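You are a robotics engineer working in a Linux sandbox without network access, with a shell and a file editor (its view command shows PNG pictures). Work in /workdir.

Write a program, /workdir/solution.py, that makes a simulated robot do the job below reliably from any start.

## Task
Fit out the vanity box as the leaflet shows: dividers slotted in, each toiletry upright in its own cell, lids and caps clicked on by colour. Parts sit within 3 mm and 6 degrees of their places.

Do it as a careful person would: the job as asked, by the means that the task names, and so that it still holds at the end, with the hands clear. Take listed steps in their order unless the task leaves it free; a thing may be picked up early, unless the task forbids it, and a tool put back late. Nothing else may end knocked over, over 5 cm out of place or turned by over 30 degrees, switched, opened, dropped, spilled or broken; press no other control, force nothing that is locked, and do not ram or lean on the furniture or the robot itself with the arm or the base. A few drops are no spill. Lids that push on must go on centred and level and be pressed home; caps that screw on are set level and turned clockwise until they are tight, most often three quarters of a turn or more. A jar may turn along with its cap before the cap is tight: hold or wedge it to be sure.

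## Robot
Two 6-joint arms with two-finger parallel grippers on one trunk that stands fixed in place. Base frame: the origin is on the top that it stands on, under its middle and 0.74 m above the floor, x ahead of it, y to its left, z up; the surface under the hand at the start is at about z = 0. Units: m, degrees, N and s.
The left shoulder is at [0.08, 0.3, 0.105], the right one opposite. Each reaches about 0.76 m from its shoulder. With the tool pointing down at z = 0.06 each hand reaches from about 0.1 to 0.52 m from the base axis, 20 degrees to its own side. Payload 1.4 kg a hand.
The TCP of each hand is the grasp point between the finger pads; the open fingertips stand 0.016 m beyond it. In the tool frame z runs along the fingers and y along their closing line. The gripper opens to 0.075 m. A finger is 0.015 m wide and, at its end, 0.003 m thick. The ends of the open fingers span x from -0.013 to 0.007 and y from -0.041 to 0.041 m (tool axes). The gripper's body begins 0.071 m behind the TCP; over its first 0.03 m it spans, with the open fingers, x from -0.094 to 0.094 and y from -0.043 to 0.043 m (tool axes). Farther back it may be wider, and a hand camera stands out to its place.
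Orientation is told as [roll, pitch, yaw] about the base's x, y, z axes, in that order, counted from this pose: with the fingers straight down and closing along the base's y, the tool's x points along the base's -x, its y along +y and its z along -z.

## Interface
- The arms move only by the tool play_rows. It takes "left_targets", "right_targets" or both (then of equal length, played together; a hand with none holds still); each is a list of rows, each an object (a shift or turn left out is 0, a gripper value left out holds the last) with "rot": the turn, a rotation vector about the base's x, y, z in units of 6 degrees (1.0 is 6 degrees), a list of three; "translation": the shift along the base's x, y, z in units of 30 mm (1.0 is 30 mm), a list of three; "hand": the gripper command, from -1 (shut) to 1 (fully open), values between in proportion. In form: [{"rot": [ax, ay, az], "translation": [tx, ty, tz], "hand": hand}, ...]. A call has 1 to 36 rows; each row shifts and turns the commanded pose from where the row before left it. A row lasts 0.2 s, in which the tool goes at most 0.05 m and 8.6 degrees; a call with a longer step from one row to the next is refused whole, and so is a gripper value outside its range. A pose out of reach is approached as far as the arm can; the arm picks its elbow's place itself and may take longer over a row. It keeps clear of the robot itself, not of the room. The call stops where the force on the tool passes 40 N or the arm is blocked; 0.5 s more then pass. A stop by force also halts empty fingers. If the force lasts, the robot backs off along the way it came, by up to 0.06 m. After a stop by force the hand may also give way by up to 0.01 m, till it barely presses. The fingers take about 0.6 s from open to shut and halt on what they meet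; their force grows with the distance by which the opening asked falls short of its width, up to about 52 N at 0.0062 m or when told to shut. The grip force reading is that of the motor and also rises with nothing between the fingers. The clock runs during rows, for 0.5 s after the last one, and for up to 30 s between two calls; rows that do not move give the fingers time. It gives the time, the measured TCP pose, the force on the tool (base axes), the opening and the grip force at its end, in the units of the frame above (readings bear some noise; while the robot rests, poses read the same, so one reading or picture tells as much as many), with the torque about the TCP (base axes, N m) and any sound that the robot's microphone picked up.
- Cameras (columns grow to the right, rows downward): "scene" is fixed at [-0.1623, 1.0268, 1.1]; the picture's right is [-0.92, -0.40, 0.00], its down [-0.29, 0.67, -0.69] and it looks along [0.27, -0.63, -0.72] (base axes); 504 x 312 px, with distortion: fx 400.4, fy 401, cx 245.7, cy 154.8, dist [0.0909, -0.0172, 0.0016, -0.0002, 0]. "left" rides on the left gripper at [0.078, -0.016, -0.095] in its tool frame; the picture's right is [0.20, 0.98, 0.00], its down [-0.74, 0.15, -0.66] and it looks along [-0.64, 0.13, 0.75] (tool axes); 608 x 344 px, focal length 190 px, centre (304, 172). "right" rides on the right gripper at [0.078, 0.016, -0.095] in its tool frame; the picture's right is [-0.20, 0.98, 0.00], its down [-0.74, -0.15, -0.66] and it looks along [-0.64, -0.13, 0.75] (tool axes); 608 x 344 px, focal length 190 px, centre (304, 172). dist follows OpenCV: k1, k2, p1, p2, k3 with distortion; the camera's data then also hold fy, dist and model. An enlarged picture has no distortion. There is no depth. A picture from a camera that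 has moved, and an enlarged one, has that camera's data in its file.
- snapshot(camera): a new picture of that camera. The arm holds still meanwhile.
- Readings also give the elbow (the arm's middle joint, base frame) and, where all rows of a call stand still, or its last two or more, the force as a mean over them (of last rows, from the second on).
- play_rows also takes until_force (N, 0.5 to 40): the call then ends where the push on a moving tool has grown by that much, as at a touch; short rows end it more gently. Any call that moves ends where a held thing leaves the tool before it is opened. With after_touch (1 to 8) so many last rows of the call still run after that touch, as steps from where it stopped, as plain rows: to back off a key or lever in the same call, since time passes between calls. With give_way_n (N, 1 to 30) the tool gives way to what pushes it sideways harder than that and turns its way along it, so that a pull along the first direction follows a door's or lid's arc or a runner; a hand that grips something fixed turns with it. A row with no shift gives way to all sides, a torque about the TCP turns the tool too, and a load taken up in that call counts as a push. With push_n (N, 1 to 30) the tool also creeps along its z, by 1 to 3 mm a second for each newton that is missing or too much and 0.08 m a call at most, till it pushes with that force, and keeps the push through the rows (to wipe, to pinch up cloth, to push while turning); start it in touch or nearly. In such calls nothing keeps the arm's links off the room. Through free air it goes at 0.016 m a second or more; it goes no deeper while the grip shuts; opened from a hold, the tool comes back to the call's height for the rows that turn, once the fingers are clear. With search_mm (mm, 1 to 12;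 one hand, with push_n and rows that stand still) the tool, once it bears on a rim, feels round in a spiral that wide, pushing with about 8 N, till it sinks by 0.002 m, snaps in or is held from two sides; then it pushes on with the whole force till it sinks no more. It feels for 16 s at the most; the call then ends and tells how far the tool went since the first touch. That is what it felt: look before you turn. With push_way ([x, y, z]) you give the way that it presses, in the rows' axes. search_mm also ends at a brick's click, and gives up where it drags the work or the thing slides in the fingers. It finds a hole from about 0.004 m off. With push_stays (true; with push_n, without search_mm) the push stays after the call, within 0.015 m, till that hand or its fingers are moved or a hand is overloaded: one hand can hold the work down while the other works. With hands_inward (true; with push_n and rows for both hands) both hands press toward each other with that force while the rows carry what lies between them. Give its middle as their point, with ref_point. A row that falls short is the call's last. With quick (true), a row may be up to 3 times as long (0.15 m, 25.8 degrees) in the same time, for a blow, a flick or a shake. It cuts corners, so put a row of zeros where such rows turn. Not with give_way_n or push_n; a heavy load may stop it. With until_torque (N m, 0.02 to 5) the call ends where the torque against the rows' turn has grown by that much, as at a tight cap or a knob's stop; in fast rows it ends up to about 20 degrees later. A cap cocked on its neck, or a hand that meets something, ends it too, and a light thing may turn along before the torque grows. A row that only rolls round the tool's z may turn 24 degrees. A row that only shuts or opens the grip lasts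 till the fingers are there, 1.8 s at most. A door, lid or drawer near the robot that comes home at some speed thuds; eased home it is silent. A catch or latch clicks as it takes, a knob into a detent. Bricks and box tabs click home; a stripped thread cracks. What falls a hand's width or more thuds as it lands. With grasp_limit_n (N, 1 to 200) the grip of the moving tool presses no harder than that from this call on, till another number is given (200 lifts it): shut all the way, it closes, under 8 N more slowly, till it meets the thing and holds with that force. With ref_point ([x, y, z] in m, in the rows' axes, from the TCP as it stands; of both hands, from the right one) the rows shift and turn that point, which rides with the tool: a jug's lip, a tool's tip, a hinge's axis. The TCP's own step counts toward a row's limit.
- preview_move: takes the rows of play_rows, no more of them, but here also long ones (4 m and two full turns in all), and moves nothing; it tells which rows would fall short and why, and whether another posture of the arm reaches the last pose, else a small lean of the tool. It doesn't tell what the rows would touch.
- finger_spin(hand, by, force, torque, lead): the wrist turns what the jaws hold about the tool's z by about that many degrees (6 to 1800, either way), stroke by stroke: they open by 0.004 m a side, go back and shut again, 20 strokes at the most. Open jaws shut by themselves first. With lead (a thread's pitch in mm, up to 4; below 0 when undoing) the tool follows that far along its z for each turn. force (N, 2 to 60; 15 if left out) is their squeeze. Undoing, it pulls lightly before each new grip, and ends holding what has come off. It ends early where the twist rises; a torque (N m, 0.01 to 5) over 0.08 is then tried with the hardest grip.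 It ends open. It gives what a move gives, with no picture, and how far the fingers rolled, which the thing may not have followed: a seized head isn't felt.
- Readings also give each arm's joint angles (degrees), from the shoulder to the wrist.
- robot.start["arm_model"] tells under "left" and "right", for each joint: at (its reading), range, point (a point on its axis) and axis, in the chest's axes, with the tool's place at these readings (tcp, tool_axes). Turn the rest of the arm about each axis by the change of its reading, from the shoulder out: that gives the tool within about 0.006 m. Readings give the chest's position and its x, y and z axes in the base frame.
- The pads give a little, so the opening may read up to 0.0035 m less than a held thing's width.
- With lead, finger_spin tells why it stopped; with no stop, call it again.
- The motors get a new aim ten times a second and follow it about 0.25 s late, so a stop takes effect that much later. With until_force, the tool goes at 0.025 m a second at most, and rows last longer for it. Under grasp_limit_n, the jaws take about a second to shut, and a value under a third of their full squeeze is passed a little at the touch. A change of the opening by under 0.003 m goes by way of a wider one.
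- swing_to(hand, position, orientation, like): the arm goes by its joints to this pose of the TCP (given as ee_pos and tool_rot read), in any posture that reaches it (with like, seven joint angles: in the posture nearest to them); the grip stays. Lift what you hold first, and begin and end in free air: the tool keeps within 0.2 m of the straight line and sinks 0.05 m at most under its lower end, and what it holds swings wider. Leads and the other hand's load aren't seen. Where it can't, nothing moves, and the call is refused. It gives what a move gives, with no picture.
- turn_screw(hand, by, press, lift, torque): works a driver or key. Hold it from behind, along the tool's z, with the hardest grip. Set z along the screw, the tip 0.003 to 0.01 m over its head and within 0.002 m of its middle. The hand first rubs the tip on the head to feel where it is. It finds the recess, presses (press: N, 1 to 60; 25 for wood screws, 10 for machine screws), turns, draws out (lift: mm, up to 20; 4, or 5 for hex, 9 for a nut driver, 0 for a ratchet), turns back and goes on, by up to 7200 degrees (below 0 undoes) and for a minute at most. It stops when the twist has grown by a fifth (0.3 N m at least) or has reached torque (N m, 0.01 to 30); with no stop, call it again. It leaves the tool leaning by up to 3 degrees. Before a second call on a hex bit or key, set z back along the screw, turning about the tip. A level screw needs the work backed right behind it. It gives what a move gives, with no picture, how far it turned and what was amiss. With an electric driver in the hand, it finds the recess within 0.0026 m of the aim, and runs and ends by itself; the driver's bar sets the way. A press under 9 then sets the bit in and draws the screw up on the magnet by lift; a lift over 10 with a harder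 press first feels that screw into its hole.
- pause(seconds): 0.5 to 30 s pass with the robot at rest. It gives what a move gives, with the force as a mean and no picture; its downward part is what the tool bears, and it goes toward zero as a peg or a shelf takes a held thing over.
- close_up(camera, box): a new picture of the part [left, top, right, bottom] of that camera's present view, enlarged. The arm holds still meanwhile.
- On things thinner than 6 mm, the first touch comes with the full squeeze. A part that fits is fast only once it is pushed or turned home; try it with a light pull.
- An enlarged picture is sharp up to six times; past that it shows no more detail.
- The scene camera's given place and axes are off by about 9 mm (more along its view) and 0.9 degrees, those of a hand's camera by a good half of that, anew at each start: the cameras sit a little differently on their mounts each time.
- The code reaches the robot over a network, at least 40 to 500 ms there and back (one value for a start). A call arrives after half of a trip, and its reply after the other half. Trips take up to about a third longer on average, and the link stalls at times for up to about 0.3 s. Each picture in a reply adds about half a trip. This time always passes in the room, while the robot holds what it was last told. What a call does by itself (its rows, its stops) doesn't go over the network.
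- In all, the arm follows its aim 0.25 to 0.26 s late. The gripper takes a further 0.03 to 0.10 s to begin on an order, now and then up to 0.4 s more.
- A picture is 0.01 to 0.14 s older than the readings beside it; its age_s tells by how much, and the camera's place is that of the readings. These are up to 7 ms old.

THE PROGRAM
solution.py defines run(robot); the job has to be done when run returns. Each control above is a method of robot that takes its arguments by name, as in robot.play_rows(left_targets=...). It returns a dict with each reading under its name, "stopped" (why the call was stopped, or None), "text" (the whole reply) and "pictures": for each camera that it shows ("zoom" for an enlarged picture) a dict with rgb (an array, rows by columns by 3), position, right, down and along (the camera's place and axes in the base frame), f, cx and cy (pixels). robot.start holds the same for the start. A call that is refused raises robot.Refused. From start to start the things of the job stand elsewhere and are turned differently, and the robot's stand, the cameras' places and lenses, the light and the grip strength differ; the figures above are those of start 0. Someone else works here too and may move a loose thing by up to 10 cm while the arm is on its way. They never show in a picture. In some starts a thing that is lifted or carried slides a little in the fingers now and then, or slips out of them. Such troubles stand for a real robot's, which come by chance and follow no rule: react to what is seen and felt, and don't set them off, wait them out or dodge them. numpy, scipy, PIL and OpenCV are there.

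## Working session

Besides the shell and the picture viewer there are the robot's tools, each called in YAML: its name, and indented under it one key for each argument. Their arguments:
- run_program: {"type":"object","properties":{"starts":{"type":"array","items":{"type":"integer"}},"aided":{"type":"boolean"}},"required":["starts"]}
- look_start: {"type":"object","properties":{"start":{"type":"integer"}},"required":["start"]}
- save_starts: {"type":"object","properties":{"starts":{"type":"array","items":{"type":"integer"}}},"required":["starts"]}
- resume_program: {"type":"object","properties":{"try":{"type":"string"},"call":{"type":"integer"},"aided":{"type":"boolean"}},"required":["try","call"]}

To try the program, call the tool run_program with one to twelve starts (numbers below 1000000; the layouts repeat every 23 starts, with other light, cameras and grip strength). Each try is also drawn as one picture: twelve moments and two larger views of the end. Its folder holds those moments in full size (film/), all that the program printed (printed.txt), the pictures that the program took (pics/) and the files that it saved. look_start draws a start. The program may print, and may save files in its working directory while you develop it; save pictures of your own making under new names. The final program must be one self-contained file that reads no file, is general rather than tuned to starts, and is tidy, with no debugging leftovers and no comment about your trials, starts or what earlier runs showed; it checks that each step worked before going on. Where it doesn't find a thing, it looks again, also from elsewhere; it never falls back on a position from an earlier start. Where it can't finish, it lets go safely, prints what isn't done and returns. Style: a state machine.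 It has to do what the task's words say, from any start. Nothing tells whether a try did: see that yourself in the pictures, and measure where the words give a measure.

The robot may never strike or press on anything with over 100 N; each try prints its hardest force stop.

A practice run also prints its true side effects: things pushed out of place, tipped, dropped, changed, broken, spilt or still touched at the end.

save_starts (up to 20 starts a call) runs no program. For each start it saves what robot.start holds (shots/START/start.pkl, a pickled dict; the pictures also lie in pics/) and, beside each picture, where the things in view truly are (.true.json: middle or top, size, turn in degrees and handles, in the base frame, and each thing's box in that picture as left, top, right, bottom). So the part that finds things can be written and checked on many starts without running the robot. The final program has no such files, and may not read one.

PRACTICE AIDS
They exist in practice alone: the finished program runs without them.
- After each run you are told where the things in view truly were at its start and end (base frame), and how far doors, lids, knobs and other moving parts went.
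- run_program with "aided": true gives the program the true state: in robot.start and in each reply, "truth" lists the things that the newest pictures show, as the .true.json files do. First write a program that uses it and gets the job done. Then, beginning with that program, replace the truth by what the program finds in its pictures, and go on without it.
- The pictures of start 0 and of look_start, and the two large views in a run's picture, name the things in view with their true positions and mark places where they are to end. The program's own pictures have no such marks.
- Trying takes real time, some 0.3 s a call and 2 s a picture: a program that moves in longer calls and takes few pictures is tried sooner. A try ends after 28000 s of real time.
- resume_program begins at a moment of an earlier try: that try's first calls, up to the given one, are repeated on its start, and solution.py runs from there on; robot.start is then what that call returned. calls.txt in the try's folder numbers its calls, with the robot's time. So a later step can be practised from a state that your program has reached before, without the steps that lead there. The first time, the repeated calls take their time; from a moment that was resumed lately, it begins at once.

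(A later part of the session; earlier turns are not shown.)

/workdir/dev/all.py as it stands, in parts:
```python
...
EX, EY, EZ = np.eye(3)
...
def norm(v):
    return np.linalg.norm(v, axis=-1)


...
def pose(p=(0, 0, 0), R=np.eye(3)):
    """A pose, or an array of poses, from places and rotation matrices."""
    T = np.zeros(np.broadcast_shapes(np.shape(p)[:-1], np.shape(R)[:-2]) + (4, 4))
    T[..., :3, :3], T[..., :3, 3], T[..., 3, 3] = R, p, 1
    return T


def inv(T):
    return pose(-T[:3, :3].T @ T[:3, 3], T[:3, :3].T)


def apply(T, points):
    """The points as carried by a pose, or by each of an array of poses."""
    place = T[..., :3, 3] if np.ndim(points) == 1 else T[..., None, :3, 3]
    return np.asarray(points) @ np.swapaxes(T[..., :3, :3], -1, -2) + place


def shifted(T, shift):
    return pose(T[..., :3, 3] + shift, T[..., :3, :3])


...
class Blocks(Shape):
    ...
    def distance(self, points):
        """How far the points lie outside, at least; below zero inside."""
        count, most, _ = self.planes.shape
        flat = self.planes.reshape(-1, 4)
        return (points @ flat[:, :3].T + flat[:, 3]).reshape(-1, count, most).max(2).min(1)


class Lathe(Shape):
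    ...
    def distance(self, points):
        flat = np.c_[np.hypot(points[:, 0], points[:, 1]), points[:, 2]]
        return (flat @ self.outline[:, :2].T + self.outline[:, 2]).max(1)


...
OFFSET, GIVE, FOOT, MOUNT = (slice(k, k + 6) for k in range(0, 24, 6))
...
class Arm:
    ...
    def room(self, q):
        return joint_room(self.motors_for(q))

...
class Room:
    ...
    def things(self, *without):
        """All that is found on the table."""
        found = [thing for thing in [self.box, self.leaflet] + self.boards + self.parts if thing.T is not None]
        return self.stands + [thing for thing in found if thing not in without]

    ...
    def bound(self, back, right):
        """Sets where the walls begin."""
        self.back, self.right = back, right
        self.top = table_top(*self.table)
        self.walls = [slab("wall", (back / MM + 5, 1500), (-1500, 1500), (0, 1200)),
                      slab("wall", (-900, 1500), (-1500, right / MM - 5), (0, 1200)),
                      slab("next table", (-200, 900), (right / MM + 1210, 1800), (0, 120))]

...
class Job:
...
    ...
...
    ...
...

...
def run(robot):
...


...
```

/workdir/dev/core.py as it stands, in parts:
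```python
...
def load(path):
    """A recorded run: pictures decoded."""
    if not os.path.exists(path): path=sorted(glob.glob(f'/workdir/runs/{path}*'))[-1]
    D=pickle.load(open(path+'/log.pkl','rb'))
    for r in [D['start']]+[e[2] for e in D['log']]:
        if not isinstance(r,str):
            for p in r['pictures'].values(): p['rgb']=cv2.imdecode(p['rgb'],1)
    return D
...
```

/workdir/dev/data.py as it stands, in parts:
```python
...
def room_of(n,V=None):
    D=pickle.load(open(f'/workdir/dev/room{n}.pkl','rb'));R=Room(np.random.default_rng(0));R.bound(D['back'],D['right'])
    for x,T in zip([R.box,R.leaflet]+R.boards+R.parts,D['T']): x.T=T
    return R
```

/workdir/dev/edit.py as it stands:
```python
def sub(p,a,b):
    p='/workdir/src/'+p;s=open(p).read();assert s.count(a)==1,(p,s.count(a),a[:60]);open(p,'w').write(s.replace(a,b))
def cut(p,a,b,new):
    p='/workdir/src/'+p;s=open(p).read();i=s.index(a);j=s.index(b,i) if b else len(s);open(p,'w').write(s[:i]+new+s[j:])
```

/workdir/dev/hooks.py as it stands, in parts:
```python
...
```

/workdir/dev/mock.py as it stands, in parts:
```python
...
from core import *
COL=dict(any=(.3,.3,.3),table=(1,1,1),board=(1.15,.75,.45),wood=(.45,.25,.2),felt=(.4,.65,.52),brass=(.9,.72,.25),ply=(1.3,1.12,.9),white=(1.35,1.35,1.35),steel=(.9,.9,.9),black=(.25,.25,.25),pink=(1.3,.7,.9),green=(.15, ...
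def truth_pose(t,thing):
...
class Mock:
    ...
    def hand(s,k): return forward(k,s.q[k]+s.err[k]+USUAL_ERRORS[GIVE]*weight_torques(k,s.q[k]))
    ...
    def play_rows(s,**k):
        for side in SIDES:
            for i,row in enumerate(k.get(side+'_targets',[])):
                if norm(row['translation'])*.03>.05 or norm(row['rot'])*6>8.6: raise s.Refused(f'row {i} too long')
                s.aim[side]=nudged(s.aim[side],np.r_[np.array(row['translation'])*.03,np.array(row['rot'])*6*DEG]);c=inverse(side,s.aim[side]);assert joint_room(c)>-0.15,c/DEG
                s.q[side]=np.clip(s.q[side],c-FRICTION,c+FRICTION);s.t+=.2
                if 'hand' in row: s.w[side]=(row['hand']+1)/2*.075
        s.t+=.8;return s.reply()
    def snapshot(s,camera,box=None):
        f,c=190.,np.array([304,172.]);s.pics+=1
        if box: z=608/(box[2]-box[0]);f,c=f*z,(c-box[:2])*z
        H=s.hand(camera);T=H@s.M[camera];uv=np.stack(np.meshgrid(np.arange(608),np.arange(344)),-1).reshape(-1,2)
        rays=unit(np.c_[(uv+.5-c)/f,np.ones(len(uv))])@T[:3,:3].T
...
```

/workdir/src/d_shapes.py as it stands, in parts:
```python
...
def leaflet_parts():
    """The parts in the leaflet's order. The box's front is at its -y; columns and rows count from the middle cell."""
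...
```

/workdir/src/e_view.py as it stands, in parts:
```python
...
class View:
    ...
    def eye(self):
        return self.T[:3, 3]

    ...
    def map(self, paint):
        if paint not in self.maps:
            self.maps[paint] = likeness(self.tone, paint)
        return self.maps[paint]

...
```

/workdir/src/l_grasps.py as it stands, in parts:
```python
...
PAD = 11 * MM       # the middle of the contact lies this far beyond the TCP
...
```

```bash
        return Stop(part, grounded(part, place[None], R[None], place[2:] + above)[0], room, arms, grips)

    grips, holder = grips_of(part), next((arm for arm in arms if arm.held), None)
    if holder:
        grips = [np.concatenate([each, [extra]]) for each, extra in zip(grips, (inv(holder.hold), holder.width + 2 * MM, 0))]
    start, end = (Stop(part, T, room, arms, grips) for T in (part.T, room.goal(part)))
    if holder:
        start.cost = np.full_like(start.cost, np.inf)
        start.cost[arms.index(holder), -1] = 0
    routes, least = [(link(start, end), end)], start.cost.min() + end.cost.min() + 2 * LEG_COST
    if routes[0][0] > least + 3 and part.kind != "divider":
        upright = [spin(2, yaw * DEG) for yaw in ((0,) if part.round else (0, 45, 90, 135))]
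        lying = [spin(2, yaw * DEG) @ spin(0, np.pi / 2) for yaw in range(0, 360, 45)]
        topples = part.kind == "cover" and part.T[2, 2] < -0.5 and part.size[2] > 0.6 * part.size[0]
        places, stops, others = free_places(part, room, arms), [], room.obstacles(part, *room.boards)
        for rests in (upright, lying):
            for R, place in itertools.product(rests, places):
                corners = apply(grounded(part, place[None], R[None], place[2:]), part.shape.corners)
                if gaps(corners, np.zeros(corners.shape[1]), others)[0] > 8 * MM:
                    rest = stop_on(place, R)
                    stops.append((stop_on(place, R @ spin(0, 18 * DEG), MM) if topples and rests is lying else rest, rest))
            onward = [link(rest, end) for _, rest in stops]
            for (drop, rest), ahead in zip(stops, onward):
                ahead = min(ahead, *(link(rest, again) + more for (again, _), more in zip(stops, onward)))
                routes.append((link(start, drop) + ahead, drop))
            if min(cost for cost, _ in routes) < least + 9:
                break
    cost, first = min(routes, key=lambda route: route[0])
    if cost == np.inf:
        raise Trouble("no grip leads to its place")
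    leg = Leg(arms, grips, start, first, first is end)
    leg.note = cost, start.cost.min(), end.cost.min()  # dev
    return leg


LEG_COST = 2.0
''')
sub('l_grasps.py','''        if contact >= 6 and (part''','''        tips = apply(grip, np.array([(x, 0, 16) for x in FINGER_LEVELS[0, 1:3]]) * MM)[:, 2].min()
        if part.kind == "cover" and abs(lean) < 60 and tips < 0.8 * MM:
            continue
        if contact >= 6 and (part''')
E
cat > ../src/m_rig.py <<'E'


# ---------------------------------------------------------------- the two arms in the room

REST = np.array([0, -42, 112, 75, 90, 0]) * DEG
TIPS = np.array([(0, -20, 12), (0, 20, 12), (0, 0, -15)]) * MM


def nearest_turn(part, T, like):
    """The pose T, turned about the part's own axis in a way that changes nothing, to come closest to another pose."""
    R = T[:3, :3].T @ like[:3, :3]
    angle = np.arctan2(R[1, 0] - R[0, 1], R[0, 0] + R[1, 1])
    return T @ flat_pose(0, 0, angle if part.round else np.pi * np.round(angle / np.pi))


def around(thing, margin):
    """Points that frame a thing with some room to spare."""
    return np.vstack([thing.corners + margin * way for way in np.r_[np.eye(3), -np.eye(3)]])


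class Rig:
    """Moves the arms clear of each other and of the room, and takes the pictures."""

    def __init__(self, robot, room, rng):
        self.link, self.room, self.rng = Link(robot), room, rng
        self.arms = self.link.arms

    def other(self, arm):
        return self.arms[1 - self.arms.index(arm)]

    def other_body(self, arm):
        other = self.other(arm)
        return other.body(other.posture, other.width)

    def obstacles(self, arm):
        return self.room.obstacles(arm.held, arm.held and arm.held.cover) + self.other_body(arm)

    def go(self, arm, q, opening=None):
        width = arm.width if opening is None else max(arm.width, opening)
        stopped = arm.follow(*plan_path(arm, q, self.obstacles(arm), width, self.rng), opening=opening)
        if stopped:
            raise Trouble(stopped)

    def park(self, arm):
        if np.abs(arm.posture - REST).max() > 6 * DEG:
            self.go(arm, REST)

    def go_somewhere(self, arm, choose):
        """Goes to a posture that choose gives, asking for another while there is no way to it."""
        for tries_left in range(3, -1, -1):
            choice = choose()
            try:
                self.go(arm, choice[0])
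                return choice
            except Trouble:
                if not tries_left:
                    raise

    def viewpoint(self, arm, points, **wishes):
        return viewpoint(arm, points, self.obstacles(arm), self.room.things() + self.other_body(arm), self.rng, **wishes)

    def look_at(self, points, arm=None, zoom=True, **wishes):
        """A picture of the points, from the given arm or else the one that can see them better."""
        if arm is None:
            arm = min(self.arms, key=lambda each: self.viewpoint(each, points, **wishes)[1])
            self.park(self.other(arm))
        self.go_somewhere(arm, lambda: self.viewpoint(arm, points, **wishes))
        return arm.look(points if zoom else None)

    def scan(self, arm, cells, need, count):
        """Wide pictures of the cells that most need to be seen; need shrinks as they are."""
        arm.open_to(4 * MM)
        for _ in range(count):
            hiders = self.room.things() + self.other_body(arm)
            _, shown = self.go_somewhere(arm, lambda: lookout(arm, cells, need, self.obstacles(arm), hiders, self.rng))
            need *= 1 - 0.7 * shown
            yield arm.look()

    def hover(self, arm, hand, height, width):
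        """Goes to the lowest place with room to spare, at least so high over a pose of the hand."""
        self.park(self.other(arm))
        postures = rise(arm, arm.posture_for(hand), height + 0.06, way_out(hand))
        postures = postures[min(int(np.ceil(height / 0.01)), len(postures) - 1):]
        room = np.minimum(room_for(arm, postures, self.obstacles(arm), width), 12 * MM)
        self.go(arm, postures[room.argmax()], None if arm.held else width)

    def descend(self, arm, hand, down_to=0.0):
        """Comes straight down from a hover toward a pose of the hand, and stops so far short of it."""
        way = way_out(hand)
        height = (arm.hand - hand)[:3, 3] @ way - down_to
        q = arm.posture_for(shifted(hand, down_to * way))
        if arm.room(q) < -0.5 * DEG:
            raise Trouble("a pose is out of reach")
        stopped = arm.follow(rise(arm, q, height, way)[::-1], 0.3)
        if stopped:
            raise Trouble(stopped)

    def withdraw(self, arm, height):
        stopped = arm.follow(rise(arm, arm.posture, max(height, 0.01) + 0.005, way_out(arm.hand)), 0.35)
        if stopped:
            raise Trouble(stopped)

    def opening_for(self, arm, hand, width, *without):
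        """How wide the fingers may open round a part at a pose of the hand."""
        others = self.room.obstacles(*without, *self.room.boards)
        openings = np.minimum(width + 2 * np.r_[PLAY, 4 * MM, 6 * MM, 9 * MM], WIDEST)
        room = [min(hand_gap(arm, hand[None], each, others)[0], (each - width) / 2) for each in openings]
        return openings[np.argmax(room)]

    def watch_box(self, arm):
        """A picture of the box from where the hand is; the box and what is in it are put where they show from here."""
        shot = arm.look(self.room.box.corners)
        camera = shot.T
        if arm.held:
            shot.riders = shot.riders + [arm.held.at(inv(camera) @ arm.held.T)]
        if not self.room.register(shot, arm.held):
            raise Trouble("the box is not where it was")
        self.room.move_box(camera @ inv(shot.T) @ self.room.box.T, arm.held)
        shot.place()
        return shot

    def watch_held(self, arm, shots, error):
        """Finds how the held part sits in the fingers, if it is up to so many mm off from where it was thought to."""
        part = arm.held
        firm = firmness((error, 0.4, error), (0.7, 2 * error, 0.7), arm.hand)
        pad = pose(apply(arm.hand, PAD * EZ) - part.T[:3, 3])[:3, 3]
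        lever = np.eye(6)
        lever[:3, 3:] = np.cross(np.eye(3), pad).T
        fit = Fit(shots, self.room.things(), {part: lever.T @ firm @ lever}, (), stages_for(shots[0], part, error))
        say("held", f"{fit.share[part]:.2f}/{fit.length[part]:.0f}", (twist_to(arm.hold, inv(arm.hand) @ part.T) * U6).round(1))  # dev
        arm.hold = inv(arm.hand) @ part.T
        if fit.share[part] < 0.35:
            raise Trouble("the part does not show in the fingers")
E
cat > ../src/n_job.py <<'E'


# ---------------------------------------------------------------- the job, as a state machine

ATTEMPTS = 8


class Job:
    """Each state is a method that does one step, checks it, and returns the next state."""

    def __init__(self, robot):
        self.rng, self.refusal = np.random.default_rng(0), robot.Refused
        self.room = Room(self.rng)
        self.rig = Rig(robot, self.room, self.rng)
        self.arms, self.calibration = self.rig.arms, Calibration(self.rig.arms, self.room)
        self.shots, self.part, self.leg = [], None, None
        self.surveys, self.troubles = 0, 0

    def run(self, state):
        while state:
            try:
                checkpoint(self, state)  # dev
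                state = state()
            except (Trouble, self.refusal) as trouble:
                print(f"{state.__name__}, {self.part.name if self.part else 'the table'}: {trouble}")
                self.troubles += 1
                state = self.recover if self.troubles < 60 else None

    # -- getting to know the arms and the table

    def wake(self):
        for arm in self.arms:
            arm.swing_up()
            self.rig.park(arm)
        return self.calibrate

    def calibrate(self):
        """Each arm looks at the box from several postures, which tells its errors."""
        box = self.room.box
        middle = np.array([(0.33 + x, 0.03 + y, 0) for x in (-0.12, 0.12) for y in (-0.25, 0, 0.25)])
        rim = np.array([(x, y, RIM * MM) for x in (-0.1, 0, 0.1) for y in (-0.09, 0, 0.09)])
        for arm in self.arms:
            shots, been = [], []
            while len(self.calibration.sightings[arm]) < 6:
                if len(shots) == 14:
                    raise Trouble("the box does not show")
                points = middle if box.T is None else apply(box.T, rim)
                shots.append(self.rig.look_at(points, arm, False, distance=0.27 if shots else 0.38, unlike=been))
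                been.append(arm.posture)
                arm.white = table_colour(shots)
                shots[-1].balance(arm.white)
                self.calibration.add_fingers(shots[-1])
                self.calibration.add_box(shots[-1])
            self.shots += shots
            self.rig.park(arm)
        self.room.bound(self.room.back, min(self.room.right, box.T[1, 3] - 0.52))
        return self.survey

    def table_cells(self):
        y = self.room.box.T[1, 3]
        return np.array([(x, y + aside, 0.02) for x in np.arange(0, 0.7, 0.035) for aside in np.arange(-0.6, 0.62, 0.035)
                         if x < 0.5 or abs(aside) > 0.18])

    def survey(self):
        """Looks over the table, again and from elsewhere for as long as something is missing."""
        room, cells = self.room, self.table_cells()
        need = np.ones(len(cells)) if not self.surveys else self.rng.uniform(0.5, 1, len(cells))
        for arm in self.arms:
            for shot in self.rig.scan(arm, cells, need, 4 if self.surveys else 6):
                self.calibration.add_box(shot)
                self.shots.append(shot)
            self.rig.park(arm)
        self.surveys += 1
        for shot in self.shots:
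            shot.place()
            shot.balance(shot.arm.white)
        if room.leaflet.T is None:
            room.top = table_top((-0.2, -1.1), (1.0, 1.1))
            room.find_walls(self.shots)
            room.find_leaflet(self.shots)
        if any(board.T is None for board in room.boards):
            room.find_boards(self.shots)
        if any(thing.T is None for thing in [room.leaflet] + room.boards):
            if self.surveys > 4:
                raise Trouble("the leaflet or a board does not show")
            return self.survey
        room.find_dividers(self.shots)
        for part in sorted(room.parts, key=lambda part: (part.kind == "cover", part.paint == "white", -part.reach)):
            if part.T is None:
                room.find_part(part, self.shots, *room.table)
        say("survey", [p.name for p in room.parts if p.T is None])  # dev
        if any(part.T is None for part in room.parts) and self.surveys < 4:
            return self.survey
        room.unsure = False
        return self.face

    def face(self):
        """Tells the box's front from its back."""
        for k in range(4):
            if self.room.find_front(self.shots):
                return self.choose
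            T = self.room.box.T @ flat_pose(0, 0, k * np.pi)
            wall = apply(T, np.array([(x, -96, z) for x in (-60, 0, 60) for z in (12, 40)]) * MM)
            if T[0, 1] > -0.5:
                self.shots.append(self.rig.look_at(wall, elevation=40, facing=[-T[:3, 1]]))
        raise Trouble("the box's front does not show")

    # -- one part after the other

    def choose(self):
        """The first part in the leaflet's order that is not in its place."""
        for part in self.room.parts:
            if not part.placed and part.attempts < ATTEMPTS and (not part.host or part.host.placed):
                self.part = part
                part.attempts += 1
                return self.seek if part.T is None else self.approach
        self.part = None
        return self.finish

    def approach(self):
        """Plans a carry, goes over the part and looks whether it lies as the plan takes it to."""
        part, room = self.part, self.room
        for _ in range(3):
            leg = self.leg = plan_leg(part, room, self.arms)
            hand = leg.start @ leg.grip
            say(part.name, leg.arm.side, "final" * leg.final, np.round(leg.note, 1), "lean", round(np.arctan2(leg.grip[0, 2] + leg.grip[1, 2], -leg.grip[2, 2]) / DEG), (leg.grip[:3, 3] / MM).round())  # dev
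            self.rig.hover(leg.arm, hand, max(0.045, part.corners[:, 2].max() - hand[2, 3] + 0.035), WIDEST)
            self.seen = room.recognise(part, leg.arm.look(around(part, 12 * MM)))
            if self.seen is None:
                return self.seek
            part.T = self.seen = nearest_turn(part, self.seen, leg.start)
            room.ground(part)
            say("off plan", (twist_to(leg.start, self.seen) * U6).round(1))  # dev
            if norm(part.centre - part.at(leg.start).centre) < 8 * MM and norm(twist_to(leg.start, part.T)[3:]) < 6 * DEG:
                return self.grasp
        raise Trouble("its pose is unclear")

    def grasp(self):
        part, leg, arm = self.part, self.leg, self.leg.arm
        hand = self.seen @ leg.grip
        opening = self.rig.opening_for(arm, part.T @ leg.grip, leg.width, part, part.host, part.cover)
        arm.open_to(opening)
        if opening - leg.width < 11 * MM:
            entry = part.at(self.seen).corners[:, 2].max() - hand[2, 3] + 0.02
            self.rig.descend(arm, hand, entry)
            arm.settle(shifted(hand, entry * way_out(hand)), TIPS, 1.2 * MM, 3)
        self.rig.descend(arm, hand)
        arm.settle(hand, TIPS, (1.0 if part.kind in ("cover", "divider") else 2.0) * MM, 4)
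        say("grasp miss", (twist_to(hand, arm.hand) * U6).round(1), "opening", round(opening / MM))  # dev
        if arm.miss(hand, TIPS) > 6 * MM:
            raise Trouble("the fingers do not get round it")
        arm.open_to(0, grasp_limit_n=25 if part.kind == "carton" else 200)
        say("width", round((arm.width - leg.width) / MM, 1))  # dev
        if not -4.5 * MM < arm.width - leg.width < 3 * MM or arm.width < MM:
            raise Trouble("the grip is amiss")
        arm.held, arm.hold = part, centred(inv(leg.grip), inv(arm.hand) @ self.seen)
        self.rig.withdraw(arm, self.room.lift_for(part, part.T))
        return self.carry

    def carry(self):
        """Takes the part over the end of its leg and looks how it sits in the fingers."""
        part, leg, arm = self.part, self.leg, self.leg.arm
        self.rig.hover(arm, leg.end @ inv(arm.hold), self.room.lift_for(part, leg.end) + 5 * MM, arm.width)
        if not leg.final:
            self.rig.watch_held(arm, [arm.look(around(part, 8 * MM))], 6)
            return self.set_down
        return {"divider": self.slot_in, "cover": self.press_on}.get(part.kind, self.stand_in)

    def set_down(self):
        """Leaves the part on the table, to be taken anew."""
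        arm = self.leg.arm
        hand = self.leg.end @ inv(arm.hold)
        self.rig.descend(arm, hand, 8 * MM)
        for depth in np.arange(-5, 13, 2.5) * MM:
            arm.glide(shifted(hand, -depth * EZ))
            if arm.hand[2, 3] > hand[2, 3] - depth + 2.5 * MM:
                break
        say("set down", round(depth / MM), (twist_to(hand, arm.hand) * U6).round(1))  # dev
        self.let_go()
        self.room.ground(self.part)
        self.part.attempts -= 0.5
        return self.choose

    def let_go(self):
        part, arm = self.part, self.leg.arm
        arm.open_to(self.rig.opening_for(arm, arm.hand, self.leg.width, part, part.host, part.cover))
        arm.held = None
        self.rig.withdraw(arm, max(0.04, part.corners[:, 2].max() - arm.hand[2, 3] + 0.03))

    def target(self):
        """The hand's pose with the held part in its place."""
        return nearest_turn(self.part, self.room.goal(self.part), self.leg.end) @ inv(self.leg.arm.hold)

    def stand_in(self):
        """Lowers a bottle, tin, tub, carton or pot into its cell."""
        part, arm = self.part, self.leg.arm
        self.rig.watch_box(arm)
        self.rig.watch_held(arm, [arm.look(around(part, 8 * MM))], 6)
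        hand, ends = self.target(), apply(arm.hold, np.array([0 * EZ, part.size * EZ]))
        entry = (RIM - FLOOR + 4) * MM
        self.rig.descend(arm, hand, entry)
        arm.settle(shifted(hand, entry * EZ), ends, 1.2 * MM, 4)
        self.rig.watch_box(arm)
        hand = self.target()
        self.rig.descend(arm, hand, entry - 12 * MM)
        if arm.hand[2, 3] > hand[2, 3] + entry - 8 * MM:
            raise Trouble("it does not go into its cell")
        self.rig.descend(arm, hand, 3 * MM)
        arm.settle(shifted(hand, 3 * MM * EZ), ends, 0.7 * MM, 5)
        say("over floor", (twist_to(hand, arm.hand) * U6).round(1))  # dev
        arm.glide(shifted(hand, -MM * EZ))
        say("on floor", (twist_to(hand, arm.hand) * U6).round(1))  # dev
        self.let_go()
        return self.check

    def slot_in(self):
        """Dips one end of a divider into its slot, pushes it to the slot's back, levels it and presses it down."""
        part, arm, rig = self.part, self.leg.arm, self.rig
        half, depth = part.size[0] / 2, (RIM - FLOOR) * MM
        own = rig.watch_box(arm)
        witness = rig.other(arm)
        points = np.vstack([part.corners, part.at(self.room.goal(part)).corners + 0.04 * EZ])
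        witness.open_to(4 * MM)
        side = rig.look_at(points, witness, distance=0.22, elevation=40, facing=[part.T[:3, 1], -part.T[:3, 1]])
        rig.watch_held(arm, [own] + [side] * self.room.register(side), 5)
        goal = self.target() @ arm.hold
        lead = 1 if (goal[:3, 3] + goal[:3, 0] - arm.hand[:3, 3]) @ arm.hand[:3, 0] < 0 else -1
        corner = apply(goal, lead * half * EX)
        ends = apply(arm.hold, np.array([half * EX, -half * EX]))

        def hand_for(up, along, tilt):
            T = turned(goal, lead * tilt * DEG * goal[:3, 1], corner)
            return shifted(T, up * goal[:3, 2] + lead * along * goal[:3, 0]) @ inv(arm.hold)

        def note(what):  # dev
            e = apply(inv(goal), apply(arm.hand, ends[::lead])) - np.array([lead * half * EX, -lead * half * EX])  # dev
            say(what, (e * [lead, 1, 1] / MM).round(1).ravel())  # dev
            witness.look(points)  # dev

        rig.descend(arm, hand_for(depth + 3 * MM, -2 * MM, 4))
        arm.settle(hand_for(depth + 3 * MM, -2 * MM, 4), ends, 0.7 * MM)
        note("above")  # dev
        arm.glide(hand_for(depth - 6 * MM, -2 * MM, 4), 0.15)
        note("dipped")  # dev
        arm.glide(hand_for(depth - 6 * MM, 2.5 * MM, 4), 0.15)
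        arm.settle(hand_for(depth - 6 * MM, 2.5 * MM, 4), ends, 0.7 * MM, 2)
        note("backed")  # dev
        arm.glide(hand_for(depth - 7 * MM, 2.5 * MM, 0), 0.1)
        note("level")  # dev
        arm.glide(hand_for(depth - 15 * MM, 0, 0), 0.15)
        note("half")  # dev
        arm.glide(hand_for(10 * MM, 0, 0), 0.15)
        note("past notch")  # dev
        arm.glide(hand_for(-3 * MM, 0, 0), 0.15)
        note("down")  # dev
        self.let_go()
        return self.check

    def press_on(self):
        """Sets a cap or lid on its neck and presses it home."""
        part, host, arm = self.part, self.part.host, self.leg.arm
        self.rig.watch_box(arm)
        for error, above in ((5, 16 * MM), (2, 14 * MM if part.size[0] < 0.03 else 11 * MM)):
            shot = arm.look(np.vstack([around(part, 5 * MM), part.at(self.room.goal(part)).corners, apply(host.T, host.size * EZ / 2)]))
            self.rig.watch_held(arm, [shot], error)
            fit = Fit([shot], self.room.things(), {host: firmness((3, 3, 0.5), 0.5)}, (), stages_for(shot, host, 3))
            say("host", f"{fit.share[host]:.2f}", (twist_to(self.room.goal(host), host.T) * U6).round(1))  # dev
            hand, rim = self.target(), apply(arm.hold, np.r_[np.eye(3)[:2], -np.eye(3)[:2]] * part.size[0] / 2)
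            self.rig.descend(arm, hand, above)
            arm.settle(shifted(hand, above * EZ), rim, 0.5 * MM)
            say("above", (twist_to(hand, arm.hand) * U6).round(1))  # dev
        clicks = self.rig.link.clicks
        for depth in (-5, 0, 5, 10, 16, 24):
            arm.glide(shifted(hand, -depth * MM * EZ), 0.15)
            say("press", depth, (twist_to(hand, arm.hand) * U6).round(1), self.rig.link.reading[arm.side + "_ft_force"], self.rig.link.clicks - clicks)  # dev
            if self.rig.link.clicks > clicks:
                break
        part.clicked = self.rig.link.clicks > clicks
        arm.glide(hand)
        self.let_go()
        return self.check

    def check(self):
        """Looks whether the part is in its place."""
        part, arm = self.part, self.leg.arm
        arm.open_to(min(WIDEST, arm.width + 0.03))
        self.rig.watch_box(arm)
        part.T = nearest_turn(part, self.room.goal(part), part.T)
        goal, shot = part.T, arm.look(around(part, 5 * MM))
        fit = Fit([shot], self.room.things(), {part: firmness(3, 2)}, (), stages_for(shot, part, 4))
        say("check", f"{fit.share[part]:.2f}", (twist_to(np.eye(4), inv(goal) @ part.T) * U6).round(1), true_error(self, part))  # dev
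        part.placed = True
        return self.choose

    def seek(self):
        """Looks for a part that is not where it was thought to be: close by at first, then all over the table."""
        part, room = self.part, self.room
        last = None if part.T is None else part.centre[:2]
        part.T, room.unsure, shots, been = None, True, [], []
        cells = self.table_cells()
        need = np.ones(len(cells))
        for radius in (0.14, 0.22, None, None)[2 * (last is None):]:
            if radius:
                points = np.array([(*(last + radius * np.array(way)), 0.02) for way in itertools.product((-0.7, 0, 0.7), repeat=2)])
                for _ in range(3):
                    shots.append(self.rig.look_at(points, zoom=False, distance=0.18 + radius, elevation=60, unlike=been))
                    been.append(shots[-1].arm.posture)
                area = np.maximum(last - radius, room.table[0]), np.minimum(last + radius, room.table[1])
            else:
                for arm in self.arms:
                    self.rig.park(self.rig.other(arm))
                    shots += self.rig.scan(arm, cells, need, 5)
                area = room.table
            room.find_part(part, shots, *area, RIM)
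            if part.T is not None:
                break
        room.unsure = False
        if part.T is None:
            part.attempts += 2
        return self.choose

    def recover(self):
        """After any trouble: lets go of what is only half held, and backs off."""
        for arm in self.arms:
            if arm.held:
                say("holding", arm.held.name, arm.width)  # dev
                return None
        if self.leg:
            self.leg.arm.open_to(min(WIDEST, max(self.leg.arm.width, self.leg.width + 2 * PLAY)))
            self.rig.withdraw(self.leg.arm, 0.05)
        return self.choose if self.part else None

    def finish(self):
        for arm in self.arms:
            self.rig.park(arm)
        missing = [part.name for part in self.room.parts if not part.placed]
        print("Not done: " + ", ".join(missing) if missing else "The vanity box is fitted out.")


def centred(planned, found):
    """How a part sits in the fingers once they have squared it: as planned across the pads, as found along them."""
    twist = twist_to(planned, found)
    pad = apply(inv(planned), PAD * EZ)
    T = turned(planned, twist[4] * EY, PAD * EZ)
    return shifted(T, (apply(found, pad) - PAD * EZ) * [1, 0, 1])


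def run(robot):
    job = Job(robot)
    job.run(job.wake)
E
cat > hooks.py <<'E'


# ---- development hooks
U6 = np.r_[[1e3] * 3, [1 / DEG] * 3]
LINES = []
def say(*a):
    t = REC.log[-1][2]['t'] if 'REC' in globals() and REC.log and not isinstance(REC.log[-1][2], str) and 't' in REC.log[-1][2] else 0
    with np.printoptions(suppress=True, linewidth=200): LINES.append(f"[{len(REC.log) + OFFSET0 if 'REC' in globals() else 0}] " + ' '.join(map(str, a)))
OFFSET0 = 0
def true_error(job, part):
    tr = job.rig.link.reading.get('truth')
    if not tr: return ''
    tr = tr['things'] if isinstance(tr, dict) else tr
    box = [t for t in tr if t['name'] == 'vanity box']; mine = [t for t in tr if t['name'] == part.name]
    if box: job.true_box = flat_pose(*box[0]['centre'][:2], box[0]['yaw'] * DEG)
    if not mine or not hasattr(job, 'true_box'): return 'no truth'
    want = apply((part.host.home @ part.home) if part.host else part.home, part.middle)
    e = min((apply(inv(job.true_box), np.array(t['centre'])) - want for t in mine), key=norm)
    return f'TRUE {(e / MM).round(1)}'
STATES = {}
def checkpoint(job, state):
    import pickle
    room = job.room; things = [room.box, room.leaflet] + room.boards + room.parts
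    leg = job.leg and {**job.leg.__dict__, 'arm': job.arms.index(job.leg.arm)}
    STATES[len(REC.log) + OFFSET0] = pickle.dumps(dict(state=state.__name__, T=[x.T for x in things], back=room.back, right=room.right, unsure=room.unsure,
        parts=[(p.placed, p.attempts) for p in room.parts], part=job.part and room.parts.index(job.part), leg=leg, seen=getattr(job, 'seen', None),
        arms=[dict(errors=a.errors, white=a.white, given_mount=a.given_mount, focal=a.focal, centre=a.centre, size=a.size, hold=a.hold, held=a.held and room.parts.index(a.held)) for a in job.arms],
        aims=job.rig.link.aims, reading={k: v for k, v in job.rig.link.reading.items() if k not in ('pictures', 'truth')}))
    say('==', state.__name__, f"t={job.rig.link.reading['t']:.0f}")
    open('say.txt', 'w').write('\n'.join(LINES))
def restore(robot, S):
    class Proxy:
        Refused = robot.Refused
        start = {**S['reading'], 'pictures': {s: dict(position=[0, 0, 0], right=EX, down=EY, along=EZ, f=1, cx=1, cy=1, rgb=np.zeros((2, 2, 3))) for s in SIDES}}
        def __getattr__(s, n): return getattr(robot, n)
    job = Job(Proxy()); room = job.room; room.bound(S['back'], S['right']); room.unsure = S['unsure']
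    for x, T in zip([room.box, room.leaflet] + room.boards + room.parts, S['T']): x.T = T
    for p, x in zip(room.parts, S['parts']): p.placed, p.attempts = x[:2]
    for a, d in zip(job.arms, S['arms']): a.__dict__.update(d); a.held = None if d['held'] is None else room.parts[d['held']]
    job.rig.link.aims = S['aims']; job.part = None if S['part'] is None else room.parts[S['part']]; job.seen = S['seen']
    if S['leg']: job.leg = Leg.__new__(Leg); job.leg.__dict__.update(S['leg']); job.leg.arm = job.arms[S['leg']['arm']]
    return job, getattr(job, S['state'])
E
cat > ../build.sh <<'E'
#!/bin/bash
# build.sh -> final solution.py ;  build.sh dev [extra.py ...] -> development build with hooks and the recorder
cd /workdir; if [ $# = 0 ]; then cat src/*.py | grep -v '  # dev$' > solution.py; else shift; cat src/*.py dev/hooks.py "$@" dev/recorder.py > solution.py; fi
python3 -c "import ast;ast.parse(open('/workdir/solution.py').read())"
E
sed -i "s/REC.dump(notes=NOTES)/REC.dump(notes=NOTES, states=STATES, offset=OFFSET0); open('say.txt', 'w').write('\\\\n'.join(LINES))/" recorder.py
python3 - <<'E'
s=open('core.py').read()
s=s.replace("sorted(glob.glob('/workdir/src/*.py')))","sorted(glob.glob('/workdir/src/*.py'))+['/workdir/dev/hooks.py'])")
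open('core.py','w').write(s)
s=open('p1.py').read()
s=s.replace("plan_leg(p,R.goal(p),R,arms)","plan_leg(p,R,arms)").replace("R.box.T=b.T;","R.box.T=b.T;R.unsure=False;").replace("+'[%.0f %.0f]'%(Stop(p,p.T,R.lift_for(p,p.T),R,arms).cost.min(),Stop(p,R.goal(p),R.lift_for(p,R.goal(p)),R,arms).cost.min())","").replace(";p.T=leg.end\n",";p.T=leg.end\n                if abs(p.T[2,2]+0.309)<.01: p.T=p.T@pose(R=rot(p.T[:3,:3].T@unit(np.cross(p.T[:3,2],EZ))*18*DEG));R.ground(p)\n")
open('p1.py','w').write(s)
E
export OMP_NUM_THREADS=1; timeout 500 python3 p1.py 12 2>&1 | tail; tail -3 recorder.py
```

```text
  File "/workdir/dev/all.py", line 1822, in plan_leg
    start, end = (Stop(part, T, room, arms, grips) for T in (part.T, room.goal(part)))
    ^^^^^^^^^^
  File "/workdir/dev/all.py", line 1822, in <genexpr>
    start, end = (Stop(part, T, room, arms, grips) for T in (part.T, room.goal(part)))
                  ~~~~^^^^^^^^^^^^^^^^^^^^^^^^^^^^
  File "/workdir/dev/all.py", line 1758, in __init__
    ground = room.boards * (part.kind != "cover" or abs(T[2, 2]) < 0.5)
             ~~~~~~~~~~~~^~~~~~~~~~~~~~~~~~~~~~~~~~~~~~~~~~~~~~~~~~~~~~
TypeError: can't multiply sequence by non-int of type 'numpy.bool'
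    finally:
        print(f'calls {len(REC.log)} pics {sum(n in ("snapshot", "close_up") for n, *_ in REC.log)} real {time.time() - t:.0f} cpu {time.process_time() - c:.0f}')
        REC.dump(notes=NOTES, states=STATES, offset=OFFSET0); open('say.txt', 'w').write('\n'.join(LINES))
```

```bash
cd /workdir/dev; python3 - <<'E'
from edit import *
sub('l_grasps.py','''room.boards * (part.kind != "cover" or abs(T[2, 2]) < 0.5)''','''[] if part.kind == "cover" and abs(T[2, 2]) > 0.5 else room.boards''')
sub('m_rig.py','''        pad = pose(apply(arm.hand, PAD * EZ) - part.T[:3, 3])[:3, 3]
        lever = np.eye(6)
        lever[:3, 3:] = np.cross(np.eye(3), pad).T
''','''        lever = np.eye(6)
        lever[:3, 3:] = np.cross(np.eye(3), apply(arm.hand, PAD * EZ) - part.T[:3, 3]).T
''')
s=open('mock.py').read()
s=s.replace("if 'hand' in row: s.w[side]=(row['hand']+1)/2*.075","""if 'hand' in row:
                    s.w[side]=(row['hand']+1)/2*.075;s.held.pop(side,None);H=s.hand(side)
                    if row['hand']==-1:
                        p=min([p for p in s.things if isinstance(p,Part)],key=lambda p:p.distance(apply(H,0.011*EZ)[None])[0]-(p.kind=='cover')*0.015)
                        y=apply(inv(H),p.corners)[:,1];s.w[side]=np.ptp(y)-0.001;s.held[side]=(p,shifted(inv(H)@p.T,-EY*(y.max()+y.min())/2))
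                if side in s.held: s.held[side][0].T=s.hand(side)@s.held[side][1]""")
s=s.replace("brass=(.9,.72,.25),","").replace("white=(1.35,1.35,1.35)","white=(1.4,1.33,1.33),snow=(1.7,1.7,1.7)")
open('mock.py','w').write(s)
E
cat > t4.py <<'E'
from mock import *
import core,time
n=int(sys.argv[1]);m=Mock(n)
class R: log=[]
core.REC=R;core.checkpoint=lambda j,s:print('==',s.__name__);core.say=lambda *a:print(*a)
D=pickle.load(open(f'room{n}.pkl','rb'));job=Job(m);room=job.room;room.bound(D['back'],D['right']);room.unsure=False
for x,T in zip([room.box,room.leaflet]+room.boards+room.parts,D['T']): x.T=T
for a in job.arms: a.errors[OFFSET]=m.err[a.side];a.white=np.array([150,158,138.])
room.box.T=m.things[0].T;left=[t for t in m.things if isinstance(t,Part)]
for p in room.parts:
    q=min([t for t in left if t.name==p.name],key=lambda t:norm(t.centre-p.centre),default=None)
    if q: p.T=q.T;left.remove(q)
    elif p.T is not None: q=leaflet_parts()[room.parts.index(p)];q.T=p.T;m.things.append(q)
keep=list(map(int,sys.argv[2:]))
for i,p in enumerate(room.parts): p.attempts=0 if i in keep else 99
job.wake();job.run(job.choose)
E
export OMP_NUM_THREADS=1; (timeout 500 python3 p1.py 12 > o1.txt 2>&1 & timeout 500 python3 t4.py 0 0 4 8 > o2.txt 2>&1; wait); tail -5 o1.txt; tail -70 o2.txt
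```

```text
12 54s rosec:R145(17)L-45 balmp:R16(9)L0
== choose
== approach
long divider left final [4.4 1.2 1.2] lean 8 [-2.  0. 32.]
recognise ['0.91/710/0.11/t2']
off plan [ 1.4 -0.3  0.3 -0.2 -2.2 -0. ]
== grasp
grasp miss [-0.  -0.1 -0.1  0.   0.  -0. ] opening 23
width 0.5
== carry
== slot_in
register 0.97/3522 [ 0.1  0.2  0.1 -0.1  0.   0. ]
register 0.95/1979 [ 0.2 -0.2 -0.4  0.1  0.   0.1]
held 0.92/2380 [-0.3  0.7  0.4 -2.2 -0.2  0.3]
above [-1.9  0.1 39.9 -1.5  0.3 53.4]
dipped [-1.9  0.1 30.9 -1.4  0.3 44.4]
backed [ 3.  -0.3 31.2  3.4 -0.4 44.1]
level [ 2.5  0.1 30.1  2.5 -0.  29.9]
half [-0.1 -0.2 21.9 -0.1 -0.  22. ]
past notch [-0.1 -0.1 10.  -0.1 -0.3 10.1]
down [-0.1  0.  -3.  -0.1 -0.1 -2.9]
== check
register 0.97/3160 [-0.2 -0.1 -0.1  0.1 -0.1 -0. ]
check 0.96 [-0.2  0.1 -2.8  0.3  0.1  0. ] 
== choose
== approach
rose water bottle left final [4.4 0.8 1.5] lean 16 [-3.  0. 51.]
recognise ['0.71/966/0.72/t0', '0.70/970/0.73/t0', '0.71/966/0.72/t0']
off plan [-0.  -0.2  0.1 -0.1  0.   0. ]
== grasp
grasp miss [-0.1 -0.   0.   0.  -0.   0. ] opening 61
width -1.2
== carry
== stand_in
register 0.90/1755 [ 0.3 -0.1  0.1  0.   0.1  0. ]
held 0.92/862 [-0.1 -0.   0.1  0.  -0.1 -0. ]
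register 0.88/1855 [ 0.1  0.2 -0.  -0.  -0.  -0.1]
over floor [-0.  -0.1  3.  -0.  -0.  -0.1]
on floor [-0.  -0.1 -1.   0.  -0.  -0. ]
== check
register 0.94/1579 [-0.1 -0.2  0.1  0.  -0.   0.1]
check 0.97 [ 0.  -0.1 -0.9  0.   0.  -0.1] 
== choose
== approach
rose water cap left final [8.4 3.9 1.2] lean -45 [ 8.  0. 17.]
recognise ['0.84/915/0.82/t90', '0.32/822/0.86/t33', '0.28/852/0.90/t170', '0.27/860/0.90/t173', '0.32/725/0.82/t10', '0.54/982/0.83/t90']
off plan [-0.   0.1  0.1  0.   0.   0. ]
== grasp
grasp miss [-0.  0. -0. -0.  0. -0.] opening 32
width -1.1
== carry
== press_on
register 0.94/2148 [-0.7  0.3  0.3 -0.1 -0.2 -0. ]
held 0.40/992 [ 5.3 -1.2 -2.6 -0.3 11.2 -0.2]
host 0.93 [ -0.   -0.1  -0.6   0.2  -0.2 131.9]
above [-0.   0.  16.  -0.1 -0.   0. ]
held 0.41/952 [ 0.9 -0.4 -0.9  0.5 -0.3  0.3]
host 0.98 [  0.   -0.   -0.5   0.1  -0.2 131.9]
above [-0.  -0.  13.8 -0.   0.   0. ]
press -5 [-0. -0.  5. -0.  0.  0.] [0, 0, 0] 0
press 0 [-0.1 -0.1 -0.  -0.   0.  -0. ] [0, 0, 0] 0
press 5 [-0.  -0.1 -5.  -0.   0.  -0. ] [0, 0, 0] 0
press 10 [ -0.1  -0.  -10.   -0.    0.   -0. ] [0, 0, 0] 0
press 16 [ -0.1  -0.1 -16.   -0.    0.   -0. ] [0, 0, 0] 0
press 24 [ -0.1  -0.1 -24.   -0.    0.   -0. ] [0, 0, 0] 0
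== check
register 0.95/3062 [ 0.4 -0.3 -0.4  0.1  0.1  0. ]
check 0.40 [ 0.  -0.8  2.9 -1.9 -0.3  0.1] 
== choose
== finish
Not done: long divider, short divider, short divider, hair oil bottle, talc tin, hair oil cap, cotton bud tub, sandal soap carton, henna carton, cold cream pot, balm pot, face clay pot, cold cream lid, balm lid, face clay lid
```

```bash
cd /workdir; ./build.sh dev
```

```text
(no output)
```

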